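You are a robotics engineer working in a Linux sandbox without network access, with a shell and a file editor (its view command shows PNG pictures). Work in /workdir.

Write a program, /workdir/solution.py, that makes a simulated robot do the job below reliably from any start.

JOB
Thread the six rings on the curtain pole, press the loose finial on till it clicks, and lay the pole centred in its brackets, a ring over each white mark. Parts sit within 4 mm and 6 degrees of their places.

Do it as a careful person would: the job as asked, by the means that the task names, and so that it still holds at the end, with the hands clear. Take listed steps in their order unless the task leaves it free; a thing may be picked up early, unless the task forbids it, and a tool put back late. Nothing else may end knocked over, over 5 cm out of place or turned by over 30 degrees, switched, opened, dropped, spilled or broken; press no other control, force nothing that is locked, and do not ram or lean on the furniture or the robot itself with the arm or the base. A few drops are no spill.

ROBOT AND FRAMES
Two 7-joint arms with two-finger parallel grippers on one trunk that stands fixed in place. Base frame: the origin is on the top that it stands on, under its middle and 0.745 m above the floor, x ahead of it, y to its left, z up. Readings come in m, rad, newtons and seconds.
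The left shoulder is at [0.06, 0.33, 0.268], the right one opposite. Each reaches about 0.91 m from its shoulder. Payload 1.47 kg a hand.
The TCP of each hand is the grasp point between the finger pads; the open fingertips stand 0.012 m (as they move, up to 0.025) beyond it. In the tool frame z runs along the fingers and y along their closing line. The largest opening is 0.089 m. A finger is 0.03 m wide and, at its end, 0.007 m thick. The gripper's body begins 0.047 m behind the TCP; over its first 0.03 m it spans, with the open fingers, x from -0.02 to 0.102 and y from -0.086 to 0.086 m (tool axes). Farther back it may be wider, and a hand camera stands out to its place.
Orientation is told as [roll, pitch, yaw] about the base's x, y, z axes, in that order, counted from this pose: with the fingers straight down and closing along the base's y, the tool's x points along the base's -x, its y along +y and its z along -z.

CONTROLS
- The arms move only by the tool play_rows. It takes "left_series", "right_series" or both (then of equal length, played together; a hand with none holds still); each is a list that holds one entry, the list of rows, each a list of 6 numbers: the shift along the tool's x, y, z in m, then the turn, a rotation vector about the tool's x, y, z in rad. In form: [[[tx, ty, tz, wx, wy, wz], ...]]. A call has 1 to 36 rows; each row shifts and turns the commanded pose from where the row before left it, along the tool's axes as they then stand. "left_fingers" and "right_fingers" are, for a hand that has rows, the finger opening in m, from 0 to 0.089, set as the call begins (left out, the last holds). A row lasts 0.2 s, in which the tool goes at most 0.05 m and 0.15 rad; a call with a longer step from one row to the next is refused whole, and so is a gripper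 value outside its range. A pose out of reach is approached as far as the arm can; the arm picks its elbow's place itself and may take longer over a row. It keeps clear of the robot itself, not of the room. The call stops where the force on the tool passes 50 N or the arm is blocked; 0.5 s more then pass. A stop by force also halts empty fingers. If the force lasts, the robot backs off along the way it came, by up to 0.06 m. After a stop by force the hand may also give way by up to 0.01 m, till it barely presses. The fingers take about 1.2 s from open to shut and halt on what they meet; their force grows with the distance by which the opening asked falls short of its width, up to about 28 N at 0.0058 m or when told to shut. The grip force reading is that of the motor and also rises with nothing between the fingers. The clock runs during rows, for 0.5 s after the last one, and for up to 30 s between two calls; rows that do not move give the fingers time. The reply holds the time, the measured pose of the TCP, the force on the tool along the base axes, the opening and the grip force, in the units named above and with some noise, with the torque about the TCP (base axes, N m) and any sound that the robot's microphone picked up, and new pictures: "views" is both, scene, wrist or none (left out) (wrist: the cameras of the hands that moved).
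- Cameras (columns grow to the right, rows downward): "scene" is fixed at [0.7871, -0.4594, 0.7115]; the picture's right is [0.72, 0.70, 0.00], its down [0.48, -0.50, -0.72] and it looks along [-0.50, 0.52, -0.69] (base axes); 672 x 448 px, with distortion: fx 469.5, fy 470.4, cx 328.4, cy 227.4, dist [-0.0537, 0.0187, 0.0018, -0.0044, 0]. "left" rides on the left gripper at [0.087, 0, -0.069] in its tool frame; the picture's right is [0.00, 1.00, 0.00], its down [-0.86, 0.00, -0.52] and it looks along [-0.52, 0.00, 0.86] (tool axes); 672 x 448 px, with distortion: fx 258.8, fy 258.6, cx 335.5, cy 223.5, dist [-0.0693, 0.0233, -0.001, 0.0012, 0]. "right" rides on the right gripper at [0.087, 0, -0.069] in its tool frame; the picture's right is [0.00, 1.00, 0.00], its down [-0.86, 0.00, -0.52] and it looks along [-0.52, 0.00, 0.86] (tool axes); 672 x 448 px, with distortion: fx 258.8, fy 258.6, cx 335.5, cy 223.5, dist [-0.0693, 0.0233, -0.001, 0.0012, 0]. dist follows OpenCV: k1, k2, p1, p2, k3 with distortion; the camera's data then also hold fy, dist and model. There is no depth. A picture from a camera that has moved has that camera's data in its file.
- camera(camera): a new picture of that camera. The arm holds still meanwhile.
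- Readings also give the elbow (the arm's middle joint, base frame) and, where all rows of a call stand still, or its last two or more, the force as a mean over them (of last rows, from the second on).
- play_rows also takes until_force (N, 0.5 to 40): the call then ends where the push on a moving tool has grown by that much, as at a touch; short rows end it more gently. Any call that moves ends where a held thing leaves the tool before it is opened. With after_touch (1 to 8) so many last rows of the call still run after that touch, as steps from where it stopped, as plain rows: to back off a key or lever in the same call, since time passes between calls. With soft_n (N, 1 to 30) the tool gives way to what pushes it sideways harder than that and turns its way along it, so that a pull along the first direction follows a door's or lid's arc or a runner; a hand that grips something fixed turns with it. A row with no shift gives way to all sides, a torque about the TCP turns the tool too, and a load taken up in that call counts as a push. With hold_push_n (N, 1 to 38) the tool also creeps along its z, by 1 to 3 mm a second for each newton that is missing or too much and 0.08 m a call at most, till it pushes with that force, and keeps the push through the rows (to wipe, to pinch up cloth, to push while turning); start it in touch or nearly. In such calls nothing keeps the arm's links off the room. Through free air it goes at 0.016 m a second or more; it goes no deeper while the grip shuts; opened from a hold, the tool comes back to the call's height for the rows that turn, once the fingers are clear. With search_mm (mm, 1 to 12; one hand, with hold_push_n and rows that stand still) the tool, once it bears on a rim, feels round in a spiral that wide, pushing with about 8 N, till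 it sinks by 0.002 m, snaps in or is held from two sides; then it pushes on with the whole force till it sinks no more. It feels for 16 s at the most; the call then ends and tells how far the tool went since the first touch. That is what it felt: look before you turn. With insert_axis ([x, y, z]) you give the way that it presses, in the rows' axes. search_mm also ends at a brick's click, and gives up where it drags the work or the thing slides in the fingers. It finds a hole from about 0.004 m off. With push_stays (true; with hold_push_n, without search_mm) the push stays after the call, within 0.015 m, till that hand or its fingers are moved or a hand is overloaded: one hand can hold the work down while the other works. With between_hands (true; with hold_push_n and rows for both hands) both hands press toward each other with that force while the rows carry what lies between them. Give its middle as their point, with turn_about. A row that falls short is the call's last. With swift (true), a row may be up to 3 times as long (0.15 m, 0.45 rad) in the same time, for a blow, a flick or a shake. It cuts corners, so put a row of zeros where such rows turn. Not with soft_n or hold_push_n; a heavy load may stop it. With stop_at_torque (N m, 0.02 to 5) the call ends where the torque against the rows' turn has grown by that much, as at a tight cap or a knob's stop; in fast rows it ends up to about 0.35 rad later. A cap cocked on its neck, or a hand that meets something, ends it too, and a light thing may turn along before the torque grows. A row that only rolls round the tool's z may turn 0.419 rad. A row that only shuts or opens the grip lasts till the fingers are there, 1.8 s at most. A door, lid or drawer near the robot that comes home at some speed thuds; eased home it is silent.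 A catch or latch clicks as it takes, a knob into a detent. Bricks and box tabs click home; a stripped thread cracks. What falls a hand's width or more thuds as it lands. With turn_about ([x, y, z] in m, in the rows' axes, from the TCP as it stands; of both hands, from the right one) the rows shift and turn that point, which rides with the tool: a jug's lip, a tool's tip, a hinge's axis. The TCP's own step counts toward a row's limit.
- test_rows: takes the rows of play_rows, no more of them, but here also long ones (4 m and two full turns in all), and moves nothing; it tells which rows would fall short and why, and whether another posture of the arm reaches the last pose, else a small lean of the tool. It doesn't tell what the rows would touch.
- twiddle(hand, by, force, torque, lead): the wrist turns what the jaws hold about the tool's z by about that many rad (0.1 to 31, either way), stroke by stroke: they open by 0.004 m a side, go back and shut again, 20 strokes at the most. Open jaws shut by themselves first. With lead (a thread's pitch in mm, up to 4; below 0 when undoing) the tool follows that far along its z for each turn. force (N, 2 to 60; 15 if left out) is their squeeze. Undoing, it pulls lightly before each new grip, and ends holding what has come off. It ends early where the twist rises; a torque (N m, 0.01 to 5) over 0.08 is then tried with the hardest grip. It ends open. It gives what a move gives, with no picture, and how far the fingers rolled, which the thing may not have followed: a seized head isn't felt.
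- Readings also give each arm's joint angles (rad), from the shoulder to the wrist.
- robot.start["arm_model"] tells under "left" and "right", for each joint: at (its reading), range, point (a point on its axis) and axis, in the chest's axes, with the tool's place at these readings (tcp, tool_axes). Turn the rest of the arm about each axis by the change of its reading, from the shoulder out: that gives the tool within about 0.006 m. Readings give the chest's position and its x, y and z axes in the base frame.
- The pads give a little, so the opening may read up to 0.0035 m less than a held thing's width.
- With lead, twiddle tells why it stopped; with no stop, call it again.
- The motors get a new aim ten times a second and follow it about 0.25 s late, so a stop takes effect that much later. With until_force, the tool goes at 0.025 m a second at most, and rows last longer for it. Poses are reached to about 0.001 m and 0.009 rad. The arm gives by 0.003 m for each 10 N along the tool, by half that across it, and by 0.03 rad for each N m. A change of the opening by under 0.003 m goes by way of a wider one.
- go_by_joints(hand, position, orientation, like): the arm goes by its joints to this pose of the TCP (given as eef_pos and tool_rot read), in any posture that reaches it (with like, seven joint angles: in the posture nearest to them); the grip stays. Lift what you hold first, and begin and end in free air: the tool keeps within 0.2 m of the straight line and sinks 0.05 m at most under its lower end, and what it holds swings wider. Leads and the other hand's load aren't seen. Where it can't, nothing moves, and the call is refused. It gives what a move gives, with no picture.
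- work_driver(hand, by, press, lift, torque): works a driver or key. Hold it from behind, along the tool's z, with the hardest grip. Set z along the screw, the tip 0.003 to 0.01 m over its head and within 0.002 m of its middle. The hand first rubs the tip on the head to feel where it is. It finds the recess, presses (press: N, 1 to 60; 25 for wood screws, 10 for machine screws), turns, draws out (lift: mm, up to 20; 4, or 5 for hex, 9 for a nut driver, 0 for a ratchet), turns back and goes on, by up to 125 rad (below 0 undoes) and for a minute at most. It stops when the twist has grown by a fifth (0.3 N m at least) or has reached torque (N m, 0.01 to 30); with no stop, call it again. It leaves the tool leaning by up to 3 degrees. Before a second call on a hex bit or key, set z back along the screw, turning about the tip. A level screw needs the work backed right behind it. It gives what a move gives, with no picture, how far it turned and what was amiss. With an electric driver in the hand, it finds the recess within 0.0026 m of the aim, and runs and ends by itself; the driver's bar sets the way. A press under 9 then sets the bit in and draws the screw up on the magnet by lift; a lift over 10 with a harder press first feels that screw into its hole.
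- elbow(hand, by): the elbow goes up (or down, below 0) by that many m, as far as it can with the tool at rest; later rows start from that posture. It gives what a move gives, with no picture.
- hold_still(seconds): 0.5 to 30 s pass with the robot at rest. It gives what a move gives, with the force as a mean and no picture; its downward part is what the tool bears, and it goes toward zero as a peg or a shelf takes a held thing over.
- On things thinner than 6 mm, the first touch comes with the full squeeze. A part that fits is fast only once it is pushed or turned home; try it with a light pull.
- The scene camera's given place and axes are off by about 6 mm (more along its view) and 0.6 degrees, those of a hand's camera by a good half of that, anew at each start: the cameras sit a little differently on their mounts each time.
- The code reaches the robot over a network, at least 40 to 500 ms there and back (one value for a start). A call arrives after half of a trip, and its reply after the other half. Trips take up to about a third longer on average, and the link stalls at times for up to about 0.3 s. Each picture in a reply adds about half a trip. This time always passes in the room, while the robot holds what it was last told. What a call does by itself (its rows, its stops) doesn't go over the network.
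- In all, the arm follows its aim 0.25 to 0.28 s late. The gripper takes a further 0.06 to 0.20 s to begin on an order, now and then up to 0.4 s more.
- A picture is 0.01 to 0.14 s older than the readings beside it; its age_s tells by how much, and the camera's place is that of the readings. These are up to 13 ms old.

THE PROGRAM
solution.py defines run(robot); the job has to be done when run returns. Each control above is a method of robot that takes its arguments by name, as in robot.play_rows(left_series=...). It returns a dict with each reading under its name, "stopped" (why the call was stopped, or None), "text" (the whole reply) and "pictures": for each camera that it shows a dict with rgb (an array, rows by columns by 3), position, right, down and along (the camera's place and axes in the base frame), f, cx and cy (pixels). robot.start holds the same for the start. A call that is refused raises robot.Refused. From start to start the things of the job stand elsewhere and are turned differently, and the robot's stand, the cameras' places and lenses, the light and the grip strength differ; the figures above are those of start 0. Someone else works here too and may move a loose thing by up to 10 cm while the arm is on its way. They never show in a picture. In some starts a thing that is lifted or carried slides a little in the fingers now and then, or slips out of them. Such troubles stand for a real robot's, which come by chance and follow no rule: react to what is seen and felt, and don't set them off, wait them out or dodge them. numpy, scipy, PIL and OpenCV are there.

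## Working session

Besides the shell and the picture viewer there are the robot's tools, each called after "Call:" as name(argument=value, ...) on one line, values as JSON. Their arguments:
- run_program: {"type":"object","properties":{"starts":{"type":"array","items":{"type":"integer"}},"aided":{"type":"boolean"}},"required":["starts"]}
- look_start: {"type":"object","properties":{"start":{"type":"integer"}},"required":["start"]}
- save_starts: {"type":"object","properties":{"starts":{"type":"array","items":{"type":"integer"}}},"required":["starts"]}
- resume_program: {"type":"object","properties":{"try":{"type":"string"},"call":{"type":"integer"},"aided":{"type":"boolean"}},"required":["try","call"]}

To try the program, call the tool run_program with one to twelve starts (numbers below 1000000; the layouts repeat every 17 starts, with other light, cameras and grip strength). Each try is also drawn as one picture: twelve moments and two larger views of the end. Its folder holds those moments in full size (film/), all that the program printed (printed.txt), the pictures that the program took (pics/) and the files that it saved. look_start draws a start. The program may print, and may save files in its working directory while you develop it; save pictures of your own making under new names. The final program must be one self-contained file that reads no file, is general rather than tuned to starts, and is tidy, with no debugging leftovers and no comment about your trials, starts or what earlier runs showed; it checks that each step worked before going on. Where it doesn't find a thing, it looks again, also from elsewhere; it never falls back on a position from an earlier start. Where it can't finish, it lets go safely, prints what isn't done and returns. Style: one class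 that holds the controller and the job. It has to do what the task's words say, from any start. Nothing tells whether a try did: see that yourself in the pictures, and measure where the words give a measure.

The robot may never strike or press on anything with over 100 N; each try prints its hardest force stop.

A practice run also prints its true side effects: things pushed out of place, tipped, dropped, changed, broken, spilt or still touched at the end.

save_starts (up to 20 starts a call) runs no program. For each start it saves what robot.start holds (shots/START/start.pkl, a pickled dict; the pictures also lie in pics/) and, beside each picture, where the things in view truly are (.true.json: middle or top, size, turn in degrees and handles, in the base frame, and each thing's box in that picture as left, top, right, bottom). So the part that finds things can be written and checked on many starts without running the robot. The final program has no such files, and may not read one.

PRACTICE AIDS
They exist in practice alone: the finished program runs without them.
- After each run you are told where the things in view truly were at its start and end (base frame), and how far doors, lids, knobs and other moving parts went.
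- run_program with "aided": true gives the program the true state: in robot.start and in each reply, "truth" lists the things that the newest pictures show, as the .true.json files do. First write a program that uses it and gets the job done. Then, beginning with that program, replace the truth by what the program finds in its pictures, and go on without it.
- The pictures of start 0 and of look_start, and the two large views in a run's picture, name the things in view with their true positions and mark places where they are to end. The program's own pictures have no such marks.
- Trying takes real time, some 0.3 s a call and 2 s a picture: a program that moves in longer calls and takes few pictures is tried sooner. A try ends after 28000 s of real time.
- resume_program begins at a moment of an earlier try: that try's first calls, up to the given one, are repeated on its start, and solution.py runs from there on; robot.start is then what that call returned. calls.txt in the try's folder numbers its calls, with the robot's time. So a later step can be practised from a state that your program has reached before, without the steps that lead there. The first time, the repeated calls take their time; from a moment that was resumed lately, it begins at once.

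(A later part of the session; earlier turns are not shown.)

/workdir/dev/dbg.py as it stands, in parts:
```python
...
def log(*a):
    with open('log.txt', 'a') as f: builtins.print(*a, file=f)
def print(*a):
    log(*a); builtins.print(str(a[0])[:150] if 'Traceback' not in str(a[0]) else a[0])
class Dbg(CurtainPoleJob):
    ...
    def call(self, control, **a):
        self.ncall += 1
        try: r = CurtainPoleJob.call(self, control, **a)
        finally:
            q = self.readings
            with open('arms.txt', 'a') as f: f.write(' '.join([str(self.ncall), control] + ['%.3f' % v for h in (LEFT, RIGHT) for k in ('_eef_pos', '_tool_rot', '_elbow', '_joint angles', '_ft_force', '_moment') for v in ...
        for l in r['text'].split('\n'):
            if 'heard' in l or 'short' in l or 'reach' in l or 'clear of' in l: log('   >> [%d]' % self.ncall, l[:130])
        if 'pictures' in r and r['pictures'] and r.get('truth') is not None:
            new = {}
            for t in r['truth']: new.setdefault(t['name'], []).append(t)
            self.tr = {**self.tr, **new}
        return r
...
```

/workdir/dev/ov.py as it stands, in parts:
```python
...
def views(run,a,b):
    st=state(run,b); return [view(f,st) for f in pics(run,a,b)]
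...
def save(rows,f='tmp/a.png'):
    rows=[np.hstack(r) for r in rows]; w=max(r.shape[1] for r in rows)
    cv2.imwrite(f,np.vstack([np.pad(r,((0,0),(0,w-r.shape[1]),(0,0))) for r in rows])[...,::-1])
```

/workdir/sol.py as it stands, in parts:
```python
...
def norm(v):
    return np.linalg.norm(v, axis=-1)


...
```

Call:
run_program(starts=[17,25,31,33,24,29,30,26,20,27,28,22], aided=true)

```text
start 17: the program ran to its end; ended at 1037 s after 743 calls; force stops 0; side effects: none; picture: runs/025_start17/film.png
truly, at the start (base frame, m): curtain pole middle [0.431, -0.109, 0.037], turned 180.0 degrees; curtain ring middle [0.45, 0.24, 0.034], turned 0.0 degrees; curtain ring middle [0.408, 0.24, 0.034], turned 0.0 degrees; curtain ring middle [0.366, 0.24, 0.034], turned 0.0 degrees; curtain ring middle [0.324, 0.24, 0.034], turned 0.0 degrees; curtain ring middle [0.282, 0.24, 0.034], turned 0.0 degrees; curtain ring middle [0.24, 0.24, 0.034], turned 0.0 degrees; loose finial middle [0.21, -0.149, 0.037], turned 146.0 degrees; curtain batten middle [0.295, -0.09, 0.049], turned 90.0 degrees; blue work board middle [0.345, -0.09, 0.018], turned 90.0 degrees
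truly, at the end (base frame, m): curtain pole middle [0.294, -0.11, 0.075], turned 0.0 degrees; curtain ring middle [0.292, -0.265, 0.064], turned -91.0 degrees; curtain ring middle [0.292, -0.18, 0.064], turned -90.0 degrees; curtain ring middle [0.294, -0.12, 0.064], turned -89.0 degrees; curtain ring middle [0.291, -0.059, 0.064], turned -91.0 degrees; curtain ring middle [0.295, 0.0, 0.064], turned -90.0 degrees; curtain ring middle [0.295, 0.086, 0.064], turned -90.0 degrees; loose finial middle [0.295, 0.129, 0.075], turned 0.0 degrees
Setback: the left hand lost what it held.
Setback: the right hand lost what it held.
Setback: the finial did not click.
Setback: the finial did not click.
Setback: the finial did not click.
Setback: the right hand lost what it held.
Setback: the pole came down on something.
Done: the pole lies centred in its brackets, with a ring over each mark.

start 25: the program ran to its end; ended at 549 s after 400 calls; force stops 0; side effects: none; picture: runs/025_start25/film.png
truly, at the start (base frame, m): curtain pole middle [0.531, -0.159, 0.037], turned 180.0 degrees; curtain ring middle [0.55, 0.19, 0.034], turned 0.0 degrees; curtain ring middle [0.508, 0.19, 0.034], turned 0.0 degrees; curtain ring middle [0.466, 0.19, 0.034], turned 0.0 degrees; curtain ring middle [0.424, 0.19, 0.034], turned 0.0 degrees; curtain ring middle [0.382, 0.19, 0.034], turned 0.0 degrees; curtain ring middle [0.34, 0.19, 0.034], turned 0.0 degrees; loose finial middle [0.315, -0.216, 0.037], turned 178.0 degrees; curtain batten middle [0.395, -0.14, 0.049], turned 90.0 degrees; blue work board middle [0.445, -0.14, 0.018], turned 90.0 degrees
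truly, at the end (base frame, m): curtain pole middle [0.397, -0.159, 0.075], turned 0.0 degrees; curtain ring middle [0.396, -0.315, 0.064], turned -91.0 degrees; curtain ring middle [0.397, -0.23, 0.064], turned -90.0 degrees; curtain ring middle [0.398, -0.17, 0.064], turned -92.0 degrees; curtain ring middle [0.396, -0.111, 0.064], turned -91.0 degrees; curtain ring middle [0.394, -0.051, 0.064], turned -90.0 degrees; curtain ring middle [0.394, 0.035, 0.064], turned -90.0 degrees; loose finial middle [0.397, 0.08, 0.075], turned 0.0 degrees
Done: the pole lies centred in its brackets, with a ring over each mark.

start 31: the program ran to its end; ended at 821 s after 490 calls; force stops 0; side effects: none; picture: runs/025_start31/film.png
truly, at the start (base frame, m): curtain pole middle [0.431, -0.159, 0.037], turned 180.0 degrees; curtain ring middle [0.45, 0.19, 0.034], turned 0.0 degrees; curtain ring middle [0.408, 0.19, 0.034], turned 0.0 degrees; curtain ring middle [0.366, 0.19, 0.034], turned 0.0 degrees; curtain ring middle [0.324, 0.19, 0.034], turned 0.0 degrees; curtain ring middle [0.282, 0.19, 0.034], turned 0.0 degrees; curtain ring middle [0.24, 0.19, 0.034], turned 0.0 degrees; loose finial middle [0.408, -0.508, 0.037], turned -84.0 degrees; curtain batten middle [0.295, -0.14, 0.049], turned 90.0 degrees; blue work board middle [0.345, -0.14, 0.018], turned 90.0 degrees
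truly, at the end (base frame, m): curtain pole middle [0.295, -0.159, 0.075], turned -1.0 degrees; curtain ring middle [0.292, -0.315, 0.064], turned -92.0 degrees; curtain ring middle [0.295, -0.231, 0.064], turned -91.0 degrees; curtain ring middle [0.296, -0.171, 0.064], turned -91.0 degrees; curtain ring middle [0.296, -0.11, 0.064], turned -92.0 degrees; curtain ring middle [0.294, -0.049, 0.064], turned -91.0 degrees; curtain ring middle [0.294, 0.035, 0.064], turned -91.0 degrees; loose finial middle [0.297, 0.08, 0.075], turned 179.0 degrees
Setback: the pole came down on something.
Done: the pole lies centred in its brackets, with a ring over each mark.

start 33: the program ran to its end; ended at 614 s after 424 calls; force stops 0; side effects: none; picture: runs/025_start33/film.png
truly, at the start (base frame, m): curtain pole middle [0.531, -0.059, 0.037], turned 180.0 degrees; curtain ring middle [0.55, 0.29, 0.034], turned 0.0 degrees; curtain ring middle [0.508, 0.29, 0.034], turned 0.0 degrees; curtain ring middle [0.466, 0.29, 0.034], turned 0.0 degrees; curtain ring middle [0.424, 0.29, 0.034], turned 0.0 degrees; curtain ring middle [0.382, 0.29, 0.034], turned 0.0 degrees; curtain ring middle [0.34, 0.29, 0.034], turned 0.0 degrees; loose finial middle [0.481, -0.382, 0.037], turned 139.0 degrees; curtain batten middle [0.395, -0.04, 0.049], turned 90.0 degrees; blue work board middle [0.445, -0.04, 0.018], turned 90.0 degrees
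truly, at the end (base frame, m): curtain pole middle [0.393, -0.06, 0.075], turned 0.0 degrees; curtain ring middle [0.393, -0.215, 0.064], turned -89.0 degrees; curtain ring middle [0.392, -0.131, 0.064], turned -91.0 degrees; curtain ring middle [0.394, -0.071, 0.064], turned -91.0 degrees; curtain ring middle [0.394, -0.011, 0.064], turned -91.0 degrees; curtain ring middle [0.394, 0.049, 0.064], turned -90.0 degrees; curtain ring middle [0.394, 0.135, 0.064], turned -90.0 degrees; loose finial middle [0.393, 0.178, 0.075], turned 0.0 degrees
Setback: the pole came down on something.
Done: the pole lies centred in its brackets, with a ring over each mark.

start 24: the program ran to its end; ended at 682 s after 468 calls; force stops 0; side effects: none; picture: runs/025_start24/film.png
truly, at the start (base frame, m): curtain pole middle [0.481, -0.109, 0.037], turned 180.0 degrees; curtain ring middle [0.5, 0.24, 0.034], turned 0.0 degrees; curtain ring middle [0.458, 0.24, 0.034], turned 0.0 degrees; curtain ring middle [0.416, 0.24, 0.034], turned 0.0 degrees; curtain ring middle [0.374, 0.24, 0.034], turned 0.0 degrees; curtain ring middle [0.332, 0.24, 0.034], turned 0.0 degrees; curtain ring middle [0.29, 0.24, 0.034], turned 0.0 degrees; loose finial middle [0.392, -0.375, 0.037], turned -173.0 degrees; curtain batten middle [0.345, -0.09, 0.049], turned 90.0 degrees; blue work board middle [0.395, -0.09, 0.018], turned 90.0 degrees
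truly, at the end (base frame, m): curtain pole middle [0.342, -0.108, 0.075], turned 0.0 degrees; curtain ring middle [0.341, -0.265, 0.064], turned -91.0 degrees; curtain ring middle [0.341, -0.181, 0.064], turned -90.0 degrees; curtain ring middle [0.342, -0.12, 0.064], turned -90.0 degrees; curtain ring middle [0.343, -0.06, 0.064], turned -90.0 degrees; curtain ring middle [0.343, -0.001, 0.064], turned -90.0 degrees; curtain ring middle [0.339, 0.084, 0.064], turned -88.0 degrees; loose finial middle [0.341, 0.131, 0.075], turned 0.0 degrees
Setback: the finial is no longer where it was.
Done: the pole lies centred in its brackets, with a ring over each mark.

start 29: the program ran to its end; ended at 614 s after 445 calls; force stops 0; side effects: none; picture: runs/025_start29/film.png
truly, at the start (base frame, m): curtain pole middle [0.481, -0.109, 0.037], turned 180.0 degrees; curtain ring middle [0.5, 0.24, 0.034], turned 0.0 degrees; curtain ring middle [0.458, 0.24, 0.034], turned 0.0 degrees; curtain ring middle [0.416, 0.24, 0.034], turned 0.0 degrees; curtain ring middle [0.374, 0.24, 0.034], turned 0.0 degrees; curtain ring middle [0.332, 0.24, 0.034], turned 0.0 degrees; curtain ring middle [0.29, 0.24, 0.034], turned 0.0 degrees; loose finial middle [0.353, -0.439, 0.037], turned -96.0 degrees; curtain batten middle [0.345, -0.09, 0.049], turned 90.0 degrees; blue work board middle [0.395, -0.09, 0.018], turned 90.0 degrees
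truly, at the end (base frame, m): curtain pole middle [0.345, -0.111, 0.075], turned -180.0 degrees; curtain ring middle [0.345, -0.266, 0.064], turned -91.0 degrees; curtain ring middle [0.346, -0.181, 0.064], turned -89.0 degrees; curtain ring middle [0.344, -0.12, 0.064], turned -91.0 degrees; curtain ring middle [0.344, -0.06, 0.064], turned -91.0 degrees; curtain ring middle [0.343, -0.001, 0.064], turned -90.0 degrees; curtain ring middle [0.343, 0.084, 0.064], turned -91.0 degrees; loose finial middle [0.345, 0.128, 0.075], turned -180.0 degrees
Done: the pole lies centred in its brackets, with a ring over each mark.

start 30: the program ran to its end; ended at 741 s after 513 calls; force stops 0; side effects: none; picture: runs/025_start30/film.png
truly, at the start (base frame, m): curtain pole middle [0.531, -0.159, 0.037], turned 180.0 degrees; curtain ring middle [0.55, 0.19, 0.034], turned 0.0 degrees; curtain ring middle [0.508, 0.19, 0.034], turned 0.0 degrees; curtain ring middle [0.466, 0.19, 0.034], turned 0.0 degrees; curtain ring middle [0.424, 0.19, 0.034], turned 0.0 degrees; curtain ring middle [0.382, 0.19, 0.034], turned 0.0 degrees; curtain ring middle [0.34, 0.19, 0.034], turned 0.0 degrees; loose finial middle [0.324, -0.292, 0.037], turned 61.0 degrees; curtain batten middle [0.395, -0.14, 0.049], turned 90.0 degrees; blue work board middle [0.445, -0.14, 0.018], turned 90.0 degrees
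truly, at the end (base frame, m): curtain pole middle [0.395, -0.159, 0.075], turned 0.0 degrees; curtain ring middle [0.394, -0.315, 0.064], turned -91.0 degrees; curtain ring middle [0.395, -0.23, 0.064], turned -89.0 degrees; curtain ring middle [0.394, -0.17, 0.064], turned -89.0 degrees; curtain ring middle [0.394, -0.11, 0.064], turned -90.0 degrees; curtain ring middle [0.396, -0.051, 0.064], turned -90.0 degrees; curtain ring middle [0.393, 0.035, 0.064], turned -91.0 degrees; loose finial middle [0.395, 0.079, 0.075], turned -180.0 degrees
Setback: the finial did not click.
Done: the pole lies centred in its brackets, with a ring over each mark.

start 26: the program ran to its end; ended at 682 s after 472 calls; force stops 0; side effects: none; picture: runs/025_start26/film.png
truly, at the start (base frame, m): curtain pole middle [0.481, -0.209, 0.037], turned 180.0 degrees; curtain ring middle [0.5, 0.14, 0.034], turned 0.0 degrees; curtain ring middle [0.458, 0.14, 0.034], turned 0.0 degrees; curtain ring middle [0.416, 0.14, 0.034], turned 0.0 degrees; curtain ring middle [0.374, 0.14, 0.034], turned 0.0 degrees; curtain ring middle [0.332, 0.14, 0.034], turned 0.0 degrees; curtain ring middle [0.29, 0.14, 0.034], turned 0.0 degrees; loose finial middle [0.451, -0.478, 0.037], turned 176.0 degrees; curtain batten middle [0.345, -0.19, 0.049], turned 90.0 degrees; blue work board middle [0.395, -0.19, 0.018], turned 90.0 degrees
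truly, at the end (base frame, m): curtain pole middle [0.347, -0.209, 0.075], turned 0.0 degrees; curtain ring middle [0.345, -0.365, 0.064], turned -92.0 degrees; curtain ring middle [0.346, -0.279, 0.064], turned -91.0 degrees; curtain ring middle [0.345, -0.22, 0.064], turned -91.0 degrees; curtain ring middle [0.347, -0.16, 0.064], turned -90.0 degrees; curtain ring middle [0.348, -0.099, 0.064], turned -91.0 degrees; curtain ring middle [0.346, -0.016, 0.064], turned -91.0 degrees; loose finial middle [0.347, 0.03, 0.075], turned 0.0 degrees
Done: the pole lies centred in its brackets, with a ring over each mark.

start 20: the program ran to its end; ended at 830 s after 533 calls; force stops 0; side effects: none; picture: runs/025_start20/film.png
truly, at the start (base frame, m): curtain pole middle [0.481, -0.159, 0.037], turned 180.0 degrees; curtain ring middle [0.5, 0.19, 0.034], turned 0.0 degrees; curtain ring middle [0.458, 0.19, 0.034], turned 0.0 degrees; curtain ring middle [0.416, 0.19, 0.034], turned 0.0 degrees; curtain ring middle [0.374, 0.19, 0.034], turned 0.0 degrees; curtain ring middle [0.332, 0.19, 0.034], turned 0.0 degrees; curtain ring middle [0.29, 0.19, 0.034], turned 0.0 degrees; loose finial middle [0.284, -0.431, 0.037], turned -26.0 degrees; curtain batten middle [0.345, -0.14, 0.049], turned 90.0 degrees; blue work board middle [0.395, -0.14, 0.018], turned 90.0 degrees
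truly, at the end (base frame, m): curtain pole middle [0.346, -0.159, 0.075], turned 180.0 degrees; curtain ring middle [0.346, -0.315, 0.064], turned -91.0 degrees; curtain ring middle [0.345, -0.231, 0.064], turned -90.0 degrees; curtain ring middle [0.346, -0.169, 0.064], turned -90.0 degrees; curtain ring middle [0.346, -0.11, 0.064], turned -90.0 degrees; curtain ring middle [0.345, -0.05, 0.064], turned -91.0 degrees; curtain ring middle [0.348, 0.035, 0.064], turned -90.0 degrees; loose finial middle [0.347, 0.08, 0.075], turned 180.0 degrees
Setback: the right hand lost what it held.
Done: the pole lies centred in its brackets, with a ring over each mark.

start 27: the program ran to its end; ended at 634 s after 420 calls; force stops 0; side effects: none; picture: runs/025_start27/film.png
truly, at the start (base frame, m): curtain pole middle [0.481, -0.159, 0.037], turned 180.0 degrees; curtain ring middle [0.5, 0.19, 0.034], turned 0.0 degrees; curtain ring middle [0.458, 0.19, 0.034], turned 0.0 degrees; curtain ring middle [0.416, 0.19, 0.034], turned 0.0 degrees; curtain ring middle [0.374, 0.19, 0.034], turned 0.0 degrees; curtain ring middle [0.332, 0.19, 0.034], turned 0.0 degrees; curtain ring middle [0.29, 0.19, 0.034], turned 0.0 degrees; loose finial middle [0.401, -0.561, 0.015], turned 13.0 degrees; curtain batten middle [0.345, -0.14, 0.049], turned 90.0 degrees; blue work board middle [0.395, -0.14, 0.018], turned 90.0 degrees
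truly, at the end (base frame, m): curtain pole middle [0.345, -0.159, 0.075], turned 180.0 degrees; curtain ring middle [0.345, -0.316, 0.064], turned -91.0 degrees; curtain ring middle [0.346, -0.23, 0.064], turned -90.0 degrees; curtain ring middle [0.345, -0.17, 0.064], turned -91.0 degrees; curtain ring middle [0.345, -0.111, 0.064], turned -89.0 degrees; curtain ring middle [0.344, -0.049, 0.064], turned -92.0 degrees; curtain ring middle [0.345, 0.035, 0.064], turned -90.0 degrees; loose finial middle [0.346, 0.079, 0.075], turned 180.0 degrees
Done: the pole lies centred in its brackets, with a ring over each mark.

start 28: the program ran to its end; ended at 791 s after 423 calls; force stops 0; side effects: none; picture: runs/025_start28/film.png
truly, at the start (base frame, m): curtain pole middle [0.481, -0.209, 0.037], turned 180.0 degrees; curtain ring middle [0.5, 0.14, 0.034], turned 0.0 degrees; curtain ring middle [0.458, 0.14, 0.034], turned 0.0 degrees; curtain ring middle [0.416, 0.14, 0.034], turned 0.0 degrees; curtain ring middle [0.374, 0.14, 0.034], turned 0.0 degrees; curtain ring middle [0.332, 0.14, 0.034], turned 0.0 degrees; curtain ring middle [0.29, 0.14, 0.034], turned 0.0 degrees; loose finial middle [0.416, -0.378, 0.037], turned -31.0 degrees; curtain batten middle [0.345, -0.19, 0.049], turned 90.0 degrees; blue work board middle [0.395, -0.19, 0.018], turned 90.0 degrees
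truly, at the end (base frame, m): curtain pole middle [0.344, -0.209, 0.075], turned 0.0 degrees; curtain ring middle [0.343, -0.364, 0.064], turned -91.0 degrees; curtain ring middle [0.344, -0.28, 0.064], turned -90.0 degrees; curtain ring middle [0.344, -0.219, 0.064], turned -91.0 degrees; curtain ring middle [0.345, -0.159, 0.064], turned -92.0 degrees; curtain ring middle [0.345, -0.1, 0.064], turned -89.0 degrees; curtain ring middle [0.344, -0.014, 0.064], turned -88.0 degrees; loose finial middle [0.344, 0.03, 0.075], turned 180.0 degrees
Done: the pole lies centred in its brackets, with a ring over each mark.

start 22: the program ran to its end; ended at 740 s after 452 calls; force stops 0; side effects: none; picture: runs/025_start22/film.png
truly, at the start (base frame, m): curtain pole middle [0.531, -0.159, 0.037], turned 180.0 degrees; curtain ring middle [0.55, 0.19, 0.034], turned 0.0 degrees; curtain ring middle [0.508, 0.19, 0.034], turned 0.0 degrees; curtain ring middle [0.466, 0.19, 0.034], turned 0.0 degrees; curtain ring middle [0.424, 0.19, 0.034], turned 0.0 degrees; curtain ring middle [0.382, 0.19, 0.034], turned 0.0 degrees; curtain ring middle [0.34, 0.19, 0.034], turned 0.0 degrees; loose finial middle [0.534, -0.444, 0.037], turned -83.0 degrees; curtain batten middle [0.395, -0.14, 0.049], turned 90.0 degrees; blue work board middle [0.445, -0.14, 0.018], turned 90.0 degrees
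truly, at the end (base frame, m): curtain pole middle [0.395, -0.159, 0.075], turned 0.0 degrees; curtain ring middle [0.397, -0.316, 0.064], turned -91.0 degrees; curtain ring middle [0.395, -0.23, 0.064], turned -91.0 degrees; curtain ring middle [0.394, -0.171, 0.064], turned -90.0 degrees; curtain ring middle [0.395, -0.11, 0.064], turned -90.0 degrees; curtain ring middle [0.396, -0.051, 0.064], turned -91.0 degrees; curtain ring middle [0.397, 0.035, 0.064], turned -90.0 degrees; loose finial middle [0.396, 0.08, 0.075], turned 180.0 degrees
Setback: the right hand lost what it held.
Done: the pole lies centred in its brackets, with a ring over each mark.
```

```bash
cd /workdir; cp dev/p1.py tmp/p1_025.py; cp dev/p2.py tmp/p2_025.py; ls runs/025_start17; grep -v "aim \|  depth\|   off" runs/025_start17/log.txt | cut -c1-210 | head -90
```

```text
arms.txt
calls.txt
film
film.png
log.txt
pics
printed.txt
solution.py
state_000.pkl
state_038.pkl
state_071.pkl
state_133.pkl
state_151.pkl
state_175.pkl
state_197.pkl
state_255.pkl
state_306.pkl
state_357.pkl
state_370.pkl
state_390.pkl
state_427.pkl
state_460.pkl
state_484.pkl
state_509.pkl
state_533.pkl
state_558.pkl
state_620.pkl
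state_704.pkl
state_728.pkl
   >> [6] right hand out of reach, approached as far as the arm can: row 1
   >> [9] right hand out of reach, approached as far as the arm can: row 1
   >> [11] right hand out of reach, approached as far as the arm can: row 1
   >> [21] right hand out of reach, approached as far as the arm can: row 1
   >> [23] right hand out of reach, approached as far as the arm can: row 1
[38 58s] survey [295.  -89.7   0.9] {'left': array([-0.2, -1.9,  2.9, -5. , -3.3,  0.8]), 'right': array([-0.2,  3.2, -1. ,  4.1,  3.5,  1.3])} {'right': array([-13.3,  -5.1], dtype=float32), 'left': array([-15
   >> [40] left hand out of reach, approached as far as the arm can: row 1
[48 69s] rack [ 50.2 330.   30.5] [-1000.     -1.7    -0. ] [94.2 73.1 81.4 89.2 64.2 70.6]
[55 76s] pole [136.3  -0.8  36.9] err [ 0.3 -0.5 -0. ] tilt 90.1/90 yaw 90.0/180.0 0.72 0.90
[64 89s] round ('left', -0.07, 30) 0.88
Setback: the left hand lost what it held.
   >> [75] left hand out of reach, approached as far as the arm can: row 1
   >> [77] left hand out of reach, approached as far as the arm can: row 1
   >> [80] left hand out of reach, approached as far as the arm can: row 1
[83 114s] rack [ 50.3 330.   30.5] [-1000.     -1.4     0. ] [95.6 75.7 82.3 88.  66.  69.7]
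[90 123s] pole [151.2  27.7  33.6] err [ 0.2  0.2 -0.1] tilt 88.1/88 yaw 99.1/54.0 0.73 0.89
[99 135s] round ('left', -0.07, 30) 0.87
   >> [102] left hand out of reach, approached as far as the arm can: row 1
   >> [106] right hand out of reach, approached as far as the arm can: row 1
[112 153s]  held pole tip moved [ 0.4 -0.1  0.8] err [ 0.5  0.3 -0.1] tilt 90.0/90 yaw -179.9/88.0 0.66
[115 156s]  held pole tip moved [-0.4 -0.2  0.6] err [ 0.1  0.2 -0.4] tilt 90.0/90 yaw -179.9/88.0 0.79
[121 161s]  held pole tip moved [ 0.2 -0.  -0.1] err [ 1.3  0.3 -0. ] tilt 89.9/90 yaw -179.9/88.0 0.77
[127 170s]  held pole tip moved [-0.2  0.  -1.3] err [ 0.8 -0.  -0.1] tilt 90.2/90 yaw -179.9/86.0 0.78
[133 180s]  held pole tip moved [-0.7  0.7 -0.1] err [ 0.   0.3 -0.7] tilt 89.8/90 yaw 180.0/97.0 0.75
[133 180s] threaded [-35.2   6.8  48.8  90.8 132.8 174.8] [55.6 46.5 69.8 47.6 48.6 46.4] [3.3 3.2 3.1 3.  2.9 2.8]
   >> [138] right hand out of reach, approached as far as the arm can: row 1
[143 192s] finial [-85.3 -59.2  48.6] err [-0.4  0.1  0.6] tilt 0.0/0 0.74 0.80
[151 205s] finial grip [   0.  -10. -135.] [ 0.  0. 10.] 0.034 True 1.18
   >> [157] left hand out of reach, approached as far as the arm can: row 1
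   >> [159] left hand out of reach, approached as far as the arm can: row 1
   >> [161] right hand out of reach, approached as far as the arm can: row 1
   >> [163] right hand out of reach, approached as far as the arm can: row 1
   >> [165] right hand out of reach, approached as far as the arm can: row 1
Setback: the right hand lost what it held.
   >> [169] right hand out of reach, approached as far as the arm can: row 1
   >> [172] left hand out of reach, approached as far as the arm can: row 1
   >> [174] left hand out of reach, approached as far as the arm can: row 1
   >> [178] right hand out of reach, approached as far as the arm can: row 1
   >> [180] right hand out of reach, approached as far as the arm can: row 1
   >> [183] right hand out of reach, approached as far as the arm can: row 1
[187 260s] finial [ 85.2 -75.4  25.2] err [-1.5  0.1 -0.5] tilt 81.2/82 0.73 0.86
[197 276s] finial grip [ 0.  10.  57.3] [ 0.  0. 13.] 0.034 True 2.13
   >> [202] left hand out of reach, approached as far as the arm can: row 1
   >> [204] left hand out of reach, approached as far as the arm can: row 1
   >> [206] right hand out of reach, approached as far as the arm can: row 1
   >> [208] right hand out of reach, approached as far as the arm can: row 1
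   >> [210] right hand out of reach, approached as far as the arm can: row 1
[216 303s]  held finial moved [-0.5 -0.1  0.3] [ 8.4 -2.6 15. ] err [ 1.1 -0.2  2.6] tilt 105.1/92 0.42
[216 303s]  held pole tip moved [0.1 2.3 0.1] err [ 0.1  2.7 -0.2] tilt 89.8/90 yaw -90.3/179.0 0.67
[221 311s]    touch right [ -0.5 -22.1  -0. ] [0.8, 0.1, -0.5] [-0.02, 0.01, -0.01]
[227 318s]    touch right [  0.1 -22.   -0.1] [-0.3, -0.1, 0.0] [0.0, 0.01, 0.01]
[233 325s]    touch right [  0.7 -22.2   0.9] [0.3, -0.5, 0.2] [0.02, -0.01, 0.04]
[239 332s]    touch right [  0.  -21.6   0.3] [0.0, -0.3, 0.5] [0.02, 0.0, 0.0]
[245 339s]    touch right [ -0.5 -21.8  -0.8] [-0.2, 0.3, 0.3] [-0.03, 0.02, 0.03]
Setback: the finial did not click.
   >> [250] right hand out of reach, approached as far as the arm can: row 1
   >> [252] left hand out of reach, approached as far as the arm can: row 1
   >> [254] left hand out of reach, approached as far as the arm can: row 1
   >> [257] left hand out of reach, approached as far as the arm can: row 1
   >> [259] left hand out of reach, approached as far as the arm can: row 1
[268 373s]  held finial moved [ 0.5 -0.  -0.3] [-1.1 -0.1 -3.4] err [ 0.9 -0.3  1.5] tilt 86.8/77 0.48
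[268 373s]  held pole tip moved [ 0.4 -2.  -0.4] err [0.1 0.8 0.3] tilt 90.5/90 yaw -90.0/171.0 0.68
[273 382s]    touch right [  0.3 -19.9  -0.6] [-0.9, -0.6, -0.4] [0.0, -0.02, 0.0]
[279 389s]    touch right [  0.1 -19.9  -0.5] [0.0, -1.1, 0.3] [-0.02, -0.03, -0.01]
[285 397s]    touch right [ -0.2 -20.4  -0. ] [0.0, -1.7, 0.6] [-0.05, -0.01, 0.02]
[291 405s]    touch right [ -0.5 -19.9  -0.3] [0.1, -2.6, 0.3] [-0.04, -0.04, -0.02]
[297 412s]    touch right [ -0.6 -20.1  -0.4] [0.5, -0.6, -0.1] [-0.04, 0.01, -0.01]
Setback: the finial did not click.
   >> [303] left hand out of reach, approached as far as the arm can: row 1
   >> [305] left hand out of reach, approached as far as the arm can: row 1
   >> [308] left hand out of reach, approached as far as the arm can: row 1
   >> [310] left hand out of reach, approached as far as the arm can: row 1
[319 445s]  held finial moved [-0.2 -0.   0.1] [ 4.6 -0.3  4.2] err [ 2.  -0.3  3.3] tilt 94.2/80 0.43
[319 445s]  held pole tip moved [-0.1 -0.3 -0.8] err [ 0.3 -0.4  1. ] tilt 90.2/90 yaw -90.2/179.0 0.66
[324 453s]    touch right [ -0.1 -19.8  -0.9] [0.8, -0.5, -1.5] [-0.02, -0.03, -0.01]
[330 461s]    touch right [  0.1 -19.8  -0. ] [0.2, -0.3, -0.6] [0.01, 0.01, 0.01]
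[336 469s]    touch right [  0.5 -20.1  -0.2] [0.4, -0.4, -1.0] [-0.01, -0.02, 0.03]
[342 476s]    touch right [  0.1 -19.8  -1. ] [0.2, -0.5, -0.6] [-0.02, 0.0, 0.01]
[348 484s]    touch right [ -0.1 -19.8   0. ] [0.5, -0.9, -0.9] [-0.02, 0.01, -0.01]
Setback: the finial did not click.
   >> [354] left hand out of reach, approached as far as the arm can: row 1
   >> [356] left hand out of reach, approached as far as the arm can: row 1
   >> [359] left hand out of reach, approached as far as the arm can: row 1
   >> [361] left hand out of reach, approached as far as the arm can: row 1
Setback: the right hand lost what it held.
   >> [367] left hand out of reach, approached as far as the arm can: row 1
   >> [369] left hand out of reach, approached as far as the arm can: row 1
   >> [375] right hand out of reach, approached as far as the arm can: row 1
[379 531s] finial [  67.9 -220.6   25. ] err [-1.   0.4 -1.2] tilt 78.1/82 0.72 0.79
   >> [382] right hand out of reach, approached as far as the arm can: row 1
```

```bash
cd /workdir && cat > dev/arms.py <<'E'
import sys,glob,pickle,numpy as np
sys.path.insert(0,'.')
np.set_printoptions(precision=0,suppress=True,linewidth=200)
def load(d):
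    L=[l.split() for l in open(d+'/arms.txt')]
    return np.array([int(l[0]) for l in L]),[l[1] for l in L],np.array([l[2:] for l in L],float).reshape(len(L),2,22)
if __name__=='__main__':
  for d in sorted(glob.glob('runs/'+sys.argv[1]+'*')):
    n,c,a=load(d)
    f=sorted(glob.glob(d+'/state_*.pkl'))[1]; b=pickle.load(open(f,'rb'))['batten']
    el,er=a[:,0,6:9],a[:,1,6:9]
    print(d[5:],'elbow calls',c.count('elbow'),'| rear gap L %.0f@%d R %.0f@%d'%(1e3*(el[:,0].min()-b[0]+.6),n[el[:,0].argmin()],1e3*(er[:,0].min()-b[0]+.6),n[er[:,0].argmin()]),
      '| side gap %.0f@%d'%(1e3*(b[1]+.66-el[:,1].max()),n[el[:,1].argmax()]),'| min z L %.0f R %.0f'%(1e3*el[:,2].min(),1e3*er[:,2].min()),
      '| post L %.0f R %.0f'%(1e3*np.hypot(*el[:,:2].T).min(),1e3*np.hypot(*er[:,:2].T).min()),'| maxF %.0f %.0f'%tuple(np.linalg.norm(a[:,:,16:19],axis=2).max(0)))
E
python3 dev/arms.py 025
```

```text
025_start17 elbow calls 68 | rear gap L 258@76 R 243@10 | side gap 83@1 | min z L 444 R 523 | post L 194 R 259 | maxF 4 3
025_start20 elbow calls 28 | rear gap L 232@1 R 208@6 | side gap 100@1 | min z L 413 R 489 | post L 131 R 268 | maxF 4 7
025_start22 elbow calls 16 | rear gap L 212@2 R 181@221 | side gap 152@1 | min z L 335 R 468 | post L 175 R 265 | maxF 5 6
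025_start24 elbow calls 29 | rear gap L 218@185 R 216@11 | side gap 114@262 | min z L 383 R 509 | post L 124 R 245 | maxF 3 4
025_start25 elbow calls 15 | rear gap L 196@1 R 179@105 | side gap 125@1 | min z L 340 R 468 | post L 237 R 294 | maxF 4 3
025_start26 elbow calls 28 | rear gap L 231@1 R 203@9 | side gap 97@41 | min z L 385 R 470 | post L 170 R 296 | maxF 4 4
025_start27 elbow calls 16 | rear gap L 251@121 R 209@6 | side gap 100@1 | min z L 394 R 517 | post L 132 R 280 | maxF 3 4
025_start28 elbow calls 20 | rear gap L 260@1 R 201@9 | side gap 97@41 | min z L 375 R 478 | post L 148 R 292 | maxF 3 4
025_start29 elbow calls 28 | rear gap L 217@170 R 202@182 | side gap 106@247 | min z L 399 R 488 | post L 116 R 250 | maxF 3 6
025_start30 elbow calls 15 | rear gap L 210@2 R 175@510 | side gap 143@1 | min z L 336 R 450 | post L 243 R 264 | maxF 4 5
025_start31 elbow calls 44 | rear gap L 271@128 R 224@301 | side gap 88@214 | min z L 435 R 500 | post L 199 R 293 | maxF 4 3
025_start33 elbow calls 13 | rear gap L 212@2 R 185@3 | side gap 222@197 | min z L 358 R 461 | post L 190 R 227 | maxF 5 4
```

```bash
cd /workdir && sed -i "s/if 'heard' in l or 'short' in l or 'reach' in l or 'clear of' in l:/if 'heard' in l or (control != 'elbow' and ('short' in l or 'reach' in l or 'clear of' in l)):/" dev/dbg.py; grep "held finial\|finial grip\|did not click\|snap" runs/025*/log.txt | cut -c10-170; cat > dev/t21.py <<'E'
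from ov import *
from arms import load
ims=[]
for run,n in (('025_start17',216),('025_start17',268),('025_start17',319),('025_start30',None),('025_start27',None),('025_start22',None)):
    if n is None: n=int([l for l in open(f'runs/{run}/log.txt') if 'held finial' in l][0][1:].split()[0])
    v=views(run,n,n)[0]
    ims.append(cv2.resize(v.rgb[120:380,216:456].astype(np.uint8),None,fx=1.8,fy=1.8,interpolation=cv2.INTER_CUBIC))
save([ims[:3],ims[3:]])
E
python3 dev/t21.py
```

```text
start17/log.txt:[151 205s] finial grip [   0.  -10. -135.] [ 0.  0. 10.] 0.034 True 1.18
start17/log.txt:[197 276s] finial grip [ 0.  10.  57.3] [ 0.  0. 13.] 0.034 True 2.13
start17/log.txt:[216 303s]  held finial moved [-0.5 -0.1  0.3] [ 8.4 -2.6 15. ] err [ 1.1 -0.2  2.6] tilt 105.1/92 0.42
start17/log.txt:Setback: the finial did not click.
start17/log.txt:[268 373s]  held finial moved [ 0.5 -0.  -0.3] [-1.1 -0.1 -3.4] err [ 0.9 -0.3  1.5] tilt 86.8/77 0.48
start17/log.txt:Setback: the finial did not click.
start17/log.txt:[319 445s]  held finial moved [-0.2 -0.   0.1] [ 4.6 -0.3  4.2] err [ 2.  -0.3  3.3] tilt 94.2/80 0.43
start17/log.txt:Setback: the finial did not click.
start17/log.txt:[390 549s] finial grip [ 0.   0.  50.2] [ 0.  0. 10.] 0.034 True 1.22
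start17/log.txt:[407 573s]  held finial moved [-0.  -0.8  0.7] [ 1.4 -0.8  9. ] err [-0.1 -0.6  1. ] tilt 99.6/96 0.45
start17/log.txt:   >> [421] heard: snap
start20/log.txt:[113 177s] finial grip [  0. -10. 150.] [ 0.  0. 10.] 0.034 True 1.18
start20/log.txt:[132 208s]  held finial moved [-0.4 -0.6 -0.1] [ 0.9 -0.   0.8] err [-0.4 -0.4 -0.3] tilt 90.8/90 0.66
start20/log.txt:[158 250s] finial grip [   0.    0. -150.] [ 0.  0. 13.] 0.034 True 1.31
start20/log.txt:[172 272s]  held finial moved [-0.4 -0.8 -0.4] [ 25.1 -18.2  33.2] err [-1.9  1.2 -1.6] tilt 125.5/128 0.53
start20/log.txt:   >> [189] heard: snap
start22/log.txt:[110 182s] finial grip [  0.   0. 165.] [ 0.  0. 10.] 0.034 True 1.00
start22/log.txt:[127 208s] finial grip [  0.   0. 165.] [ 0.  0. 10.] 0.034 True 1.00
start22/log.txt:[144 236s]  held finial moved [ 0.5 -0.2 -0.5] [ 0.7 -0.  -0.2] err [ 0.4 -0.5 -1. ] tilt 89.9/90 0.68
start22/log.txt:   >> [150] heard: snap
start24/log.txt:[113 163s] finial grip [  0.   0. 165.] [ 0.  0. 10.] 0.034 True 1.01
start24/log.txt:[129 187s] finial grip [   0.    -5.  -153.5] [ 0.  0. 13.] 0.034 True 1.46
start24/log.txt:[144 210s]  held finial moved [-0.3  1.  -0.7] [ 1.2 -0.  -0.8] err [-0.9  0.2 -0.9] tilt 89.6/91 0.57
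start24/log.txt:   >> [148] heard: snap
start25/log.txt:[112 154s] finial grip [   0.   -5. -150.] [ 0.  0. 10.] 0.034 True 1.09
start25/log.txt:[129 178s]  held finial moved [ 0.5 -0.2 -0.5] [-0.4 -0.   1.3] err [ 0.4 -0.7 -0.5] tilt 91.3/90 0.65
start25/log.txt:   >> [133] heard: snap
start26/log.txt:[118 171s] finial grip [  0.   0. 165.] [ 0.  0. 10.] 0.034 True 1.01
start26/log.txt:[136 199s]  held finial moved [0.6 0.4 0.1] [-1.1 -0.   0.9] err [-0.2  0.2 -0.7] tilt 91.2/91 0.70
start26/log.txt:   >> [140] heard: snap
start27/log.txt:[114 170s] finial grip [   0.     0.  -100.9] [ 0.  0. 10.] 0.034 True 1.19
start27/log.txt:[130 196s]  held finial moved [ 1.  -0.3 -0. ] [-14.   -1.9  -5.5] err [ 0.9 -0.7  0.1] tilt 84.5/83 0.50
start27/log.txt:   >> [134] heard: snap
start28/log.txt:[115 217s] finial grip [  0.   0. 165.] [ 0.  0. 10.] 0.034 True 1.01
start28/log.txt:[132 251s]  held finial moved [-0.  -0.2 -0.2] [-1.4 -0.1  2.1] err [-0.   0.1 -0.8] tilt 92.6/91 0.66
start28/log.txt:   >> [136] heard: snap
start29/log.txt:[112 151s] finial grip [  0.   0. 165.] [ 0.  0. 10.] 0.034 True 1.01
start29/log.txt:[130 177s]  held finial moved [-0.9 -0.5  0. ] [ 1.3 -0.   1.1] err [-0.6 -0.6 -0.1] tilt 91.2/90 0.59
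start29/log.txt:   >> [134] heard: snap
start30/log.txt:[110 156s] finial grip [   0.   -5. -135.] [ 0.  0. 10.] 0.034 True 1.21
start30/log.txt:[127 181s]  held finial moved [-0.6 -1.4 -0.9] [ 2.  -0.4 -6.3] err [-1.  -0.8 -1.5] tilt 83.6/87 0.61
start30/log.txt:Setback: the finial did not click.
start30/log.txt:[176 256s]  held finial moved [0.5 2.1 1.7] [ 7.4 -0.8 -5.6] err [-0.  -2.6  0.6] tilt 84.3/87 0.55
start30/log.txt:   >> [203] heard: snap
start31/log.txt:[122 204s] finial grip [  0.   0. 150.] [ 0.  0. 10.] 0.034 True 1.00
start31/log.txt:[140 236s]  held finial moved [-0.4 -0.5 -0.3] [-2.  -0.   0.5] err [ 0.  -1.6 -0.2] tilt 90.0/90 0.71
start31/log.txt:   >> [144] heard: snap
start33/log.txt:[109 157s] finial grip [  0.   0. 180.] [ 0.  0. 10.] 0.034 True 1.01
start33/log.txt:[126 182s]  held finial moved [2.7 5.3 4.2] [ 0.7 -0.  -1.9] err [ 2.3 -6.4  4.1] tilt 88.4/88 0.64
start33/log.txt:   >> [136] heard: snap
```

View /workdir/tmp/a.png

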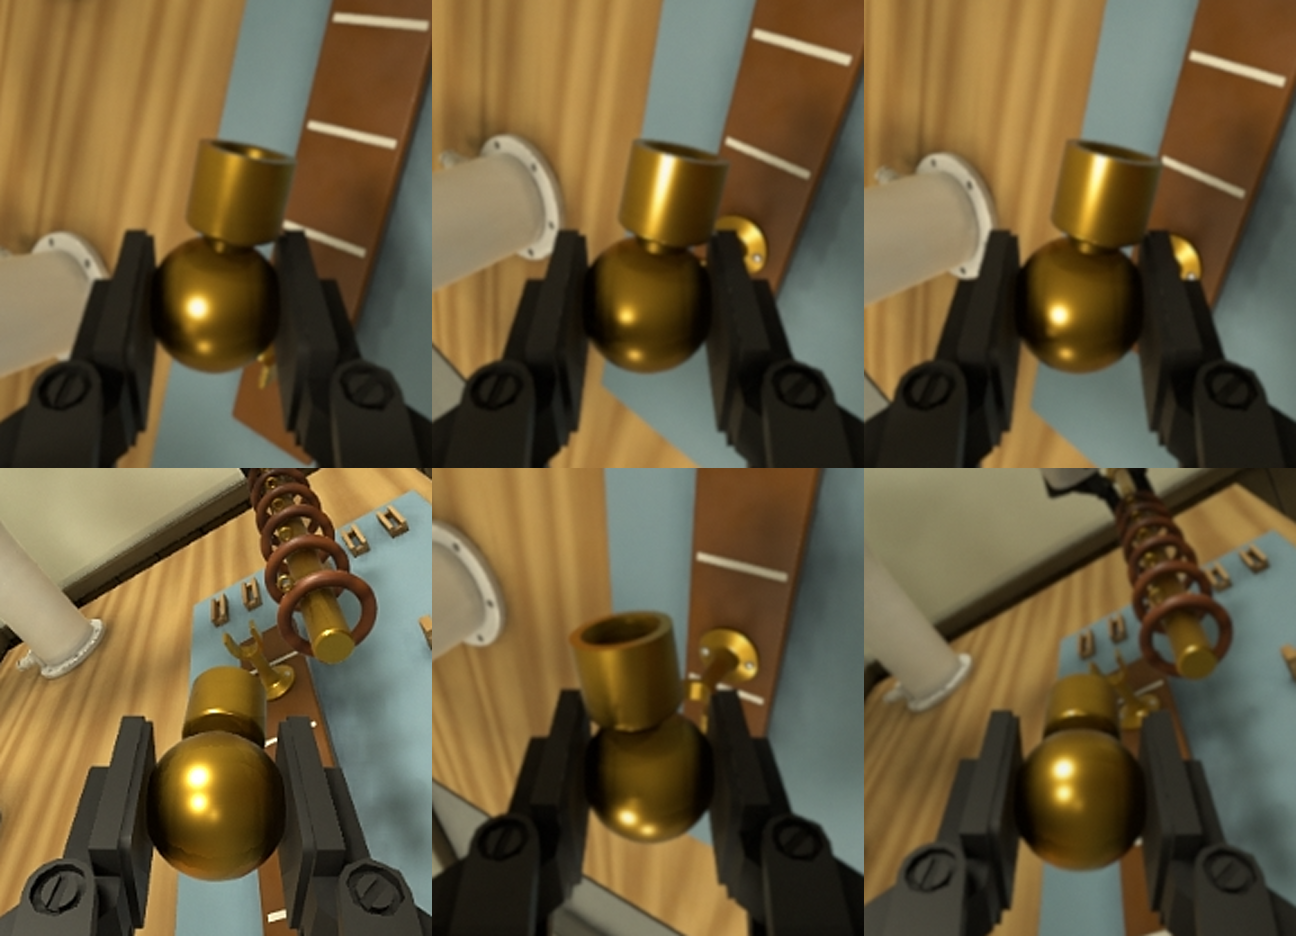

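```bash
cd /workdir && for s in 17 31 33; do echo == $s; grep -B9 -A1 "came down" runs/025_start$s/log.txt | grep -v ">>\|depth" | cut -c1-260; done; echo; grep -h "\] lay\|  batten" runs/025*/log.txt | cut -c1-220 | grep -v "batten" | head -40; python3 - <<'E'
import sys; sys.path.insert(0,'dev')
from arms import *
np.set_printoptions(precision=3)
n,c,a=load('runs/025_start31')
for k in range(206,218): print(n[k],c[k],a[k,0,:3],np.degrees(a[k,0,3:6]).round(),a[k,0,6:9])
E
```

```text
== 17
[507 713s] round ('left', np.float64(-0.03099999999999993), 0) 0.55
[519 726s]   batten [ 0.7 -0.2 -0.1] 0.97
[519 726s]  held pole tip moved [ 0.6 -0.6  0.5] err [0.6 0.2 0.7] tilt 90.1/90 yaw 90.3/-2.0 0.58
[522 728s]  held pole tip moved [-0.3 -0.4 -1.1] err [-0.1 -0.5  0.2] tilt 90.0/90 yaw 89.9/2.0 0.62
[527 737s]    touch left [0.7 0.5 8.1] [0.5, 0.9, 0.0] [0.23, 0.01, 0.03]
[528 739s] lay [ -0.5 -31.5 134. ] rings [-168.4    6.1   48.4   91.   134.   178.6] [-168.2    6.7   49.4   85.9   91.1  133.6] [84, 69, 58, 49, 73, 49]
Setback: the pole came down on something.
== 31
[171 293s]   batten [ 1.6  0.2 -0.2] 0.97
[171 293s]  held pole tip moved [ -0.9  -1.1 -11.6] err [-0.  -0.4 -0.3] tilt 91.8/92 yaw 90.0/-171.0 0.69
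[174 297s]  held pole tip moved [-0.3  0.3 -1.3] err [-1.  0. -1.] tilt 90.0/90 yaw 89.7/179.0 0.71
[179 308s]    touch left [-0.5  0.7 11.2] [-0.3, -0.2, -1.3] [-0.11, -0.01, 0.1]
[180 310s] lay [  0.9  31.6 134.8] rings [-35.7   6.3  48.3  90.3 132.3 174.3] [-35.3   1.8   6.5  48.1  90.2 174.3] [46, 41, 59, 59, 60, 47]
Setback: the pole came down on something.
[182 314s]    off right [-4.5  0.7 -0.4] [-0.422, -0.244, -0.169, 2.231, -0.054, 1.154, -0.56]
== 33
[159 232s]   batten [ 0.4  0.2 -0. ] 0.96
[159 232s]  held pole tip moved [ -1.2  -2.5 -41.3] err [-0.8  0.5  0.1] tilt 98.0/98 yaw 90.0/-145.0 0.65
[162 234s]  held pole tip moved [ 0.5 -1.4  0.2] err [-0.5 -0.9  0.1] tilt 90.2/90 yaw 90.0/-179.0 0.70
[167 243s]    touch left [ 0.5 -1.4  8.9] [0.1, -0.4, -2.0] [-0.12, -0.01, 0.02]
[168 245s] lay [  0.1  32.3 135.5] rings [-34.3   7.7  49.7  91.7 133.7 175.7] [-35.1   7.1  48.6  91.9 132.1 175.5] [53, 71, 85, 91, 72, 66]
Setback: the pole came down on something.

[460 654s] lay [-0.3 32.  75.5] rings [-35.2   6.8  48.8  90.8 132.8 174.8] [-35.8   6.4  46.4  49.9  90.9 134.6] [49, 58, 48, 67, 63, 47]
[528 739s] lay [ -0.5 -31.5 134. ] rings [-168.4    6.1   48.4   91.   134.   178.6] [-168.2    6.7   49.4   85.9   91.1  133.6] [84, 69, 58, 49, 73, 49]
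[558 784s] lay [ 0.  -0.1 75.6] rings [-168.2    6.7   49.4   85.9   91.1  133.6] [-168.8    6.4   48.9   90.9  134.3  175.6] [78, 59, 59, 63, 42, 54]
[222 358s] lay [-0.8 31.  74.6] rings [-32.1   9.9  51.9  93.9 135.9 177.9] [ 11.2  52.   94.9  99.5 137.8 141.5] [70, 71, 87, 61, 74, 58]
[293 463s] lay [ 0.4 -0.5 76.6] rings [-169.1    8.9   50.5   93.5  137.2  188. ] [-169.4   10.3   52.7   96.3  138.5  193.5] [82, 71, 73, 79, 64, 54]
[187 315s] lay [-0.3 31.6 76.3] rings [-34.6   7.4  49.4  91.3 133.3 175.3] [  8.3  49.6  85.9  92.8 133.5 176.1] [56, 69, 56, 82, 54, 51]
[257 421s] lay [-0.6 -0.5 75.2] rings [-167.2    8.4   50.2   92.1  134.8  176.7] [-167.8    6.9   49.7   93.   133.8  176. ] [78, 58, 60, 80, 55, 53]
[187 280s] lay [ 0.7 32.1 77. ] rings [-36.9   5.1  47.1  89.1 131.1 173.1] [-35.9   6.6  44.6  48.1  90.7 177. ] [52, 69, 54, 73, 82, 60]
[264 385s] lay [ 0.1 -0.3 76.6] rings [-167.8    6.6   48.6   90.   133.4  177.5] [-168.2    6.4   47.9   85.4   90.9  174.5] [85, 67, 68, 57, 89, 62]
[170 240s] lay [ 0.5 31.5 75.6] rings [-34.2   7.8  49.8  91.8 133.8 175.8] [-35.7   7.1  49.6  93.8 134.6 176.5] [52, 59, 67, 74, 56, 60]
[243 329s] lay [ 0.7  0.9 75.3] rings [-170.9    6.    47.8   89.8  133.3  175.8] [-171.     6.3   48.7   94.1  134.3  175.9] [69, 64, 70, 71, 58, 64]
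[178 269s] lay [-0.1 31.5 75.7] rings [-35.   7.  49.  91. 133. 175.] [-34.    8.3  49.6  92.6 134.1 178. ] [44, 61, 62, 65, 45, 43]
[248 362s] lay [-0.1 -0.1 75.8] rings [-168.9    6.7   48.4   90.6  132.3  176.2] [-169.3    7.4   48.9   91.2  133.3  177.2] [76, 57, 58, 68, 48, 55]
[168 260s] lay [-0.5 30.8 75.4] rings [-34.3   7.7  49.7  91.7 133.7 175.7] [-34.    8.5  50.   93.1 134.7 178.4] [44, 59, 59, 76, 53, 55]
[239 359s] lay [-0.3 -0.4 75.2] rings [-168.     6.9   48.8   91.2  133.9  176.4] [-167.9    7.7   50.5   93.4  135.   178. ] [84, 57, 59, 74, 55, 55]
[169 328s] lay [-0.3 31.7 77.1] rings [-34.6   7.4  49.4  91.4 133.4 175.4] [ -6.5  30.9  35.   71.7  78.7 161. ] [57, 57, 78, 65, 84, 61]
[238 450s] lay [-0.5 -0.3 74.8] rings [-169.6    7.7   49.5   91.6  135.   178.9] [-169.7    8.    50.2   92.6  135.5  177.9] [82, 63, 66, 73, 55, 59]
[172 243s] lay [-0.6 31.9 74.9] rings [-35.2   6.8  48.8  90.8 132.8 174.8] [-35.9   5.9  48.4  91.3 134.7 181.1] [58, 74, 76, 82, 52, 50]
[249 340s] lay [-0.5  0.  75.9] rings [-168.9    6.    48.1   89.8  133.6  178.3] [-169.3    6.3   48.4   90.6  134.3  180.6] [85, 68, 67, 83, 56, 54]
[237 368s] lay [-0.6 32.6 75.6] rings [-32.7   9.3  51.3  93.3 135.3 177.3] [ 10.2  49.9  53.   93.7 136.7 178.6] [59, 54, 71, 75, 59, 64]
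[306 456s] lay [ 0.  -0.1 75.3] rings [-170.4    9.3   51.5   93.5  136.5  179. ] [-170.1    9.9   52.    93.1  136.4  180.1] [82, 64, 73, 72, 60, 59]
[180 310s] lay [  0.9  31.6 134.8] rings [-35.7   6.3  48.3  90.3 132.3 174.3] [-35.3   1.8   6.5  48.1  90.2 174.3] [46, 41, 59, 59, 60, 47]
[216 372s] lay [-0.6 31.7 75.6] rings [-35.3   1.8   6.5  48.1  90.2 174.3] [-35.9   6.5  48.1  91.6 133.7 177. ] [56, 64, 70, 72, 51, 54]
[289 484s] lay [-0.4 -0.5 75.4] rings [-167.4    6.4   48.1   90.7  133.6  177.1] [-167.3    5.8   47.7   90.9  133.8  176.9] [81, 58, 55, 59, 44, 52]
[168 245s] lay [  0.1  32.3 135.5] rings [-34.3   7.7  49.7  91.7 133.7 175.7] [-35.1   7.1  48.6  91.9 132.1 175.5] [53, 71, 85, 91, 72, 66]
[199 293s] lay [ 0.1 31.1 75.9] rings [-35.1   7.1  48.6  91.9 132.1 175.5] [  8.6  50.4  87.7  93.9 133.7 176.8] [74, 81, 65, 90, 83, 65]
[267 385s] lay [-0.1  0.6 76.3] rings [-168.9    6.7   49.4   91.2  134.6  178.8] [-168.8    6.8   48.9   93.2  134.   180. ] [86, 74, 87, 90, 63, 66]
207 play_rows [ 0.296 -0.175  0.117] [ 0. 19. 90.] [0.094 0.2   0.537]
208 play_rows [ 0.296 -0.175  0.116] [-0. 19. 89.] [0.092 0.201 0.535]
209 play_rows [ 0.298 -0.175  0.116] [ 0. 19. 90.] [0.098 0.201 0.532]
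210 play_rows [ 0.296 -0.175  0.093] [ 0. 19. 90.] [0.098 0.187 0.528]
211 play_rows [ 0.296 -0.175  0.093] [ 0. 19. 90.] [0.098 0.187 0.528]
212 play_rows [ 0.298 -0.155  0.149] [ 0. 19. 90.] [0.089 0.236 0.549]
213 play_rows [ 0.331 -0.01   0.182] [  0.  12. 120.] [0.082 0.355 0.562]
214 play_rows [0.364 0.135 0.217] [  0.   7. 150.] [0.036 0.432 0.544]
215 elbow [0.364 0.134 0.217] [  0.   6. 150.] [0.018 0.406 0.554]
216 play_rows [0.401 0.28  0.25 ] [  0.  -0. 180.] [-0.004  0.402  0.551]
217 play_rows [0.401 0.279 0.25 ] [  0.  -0. 180.] [-0.004  0.402  0.551]
218 play_rows [0.401 0.279 0.25 ] [  0.  -0. 180.] [-0.004  0.402  0.551]
```

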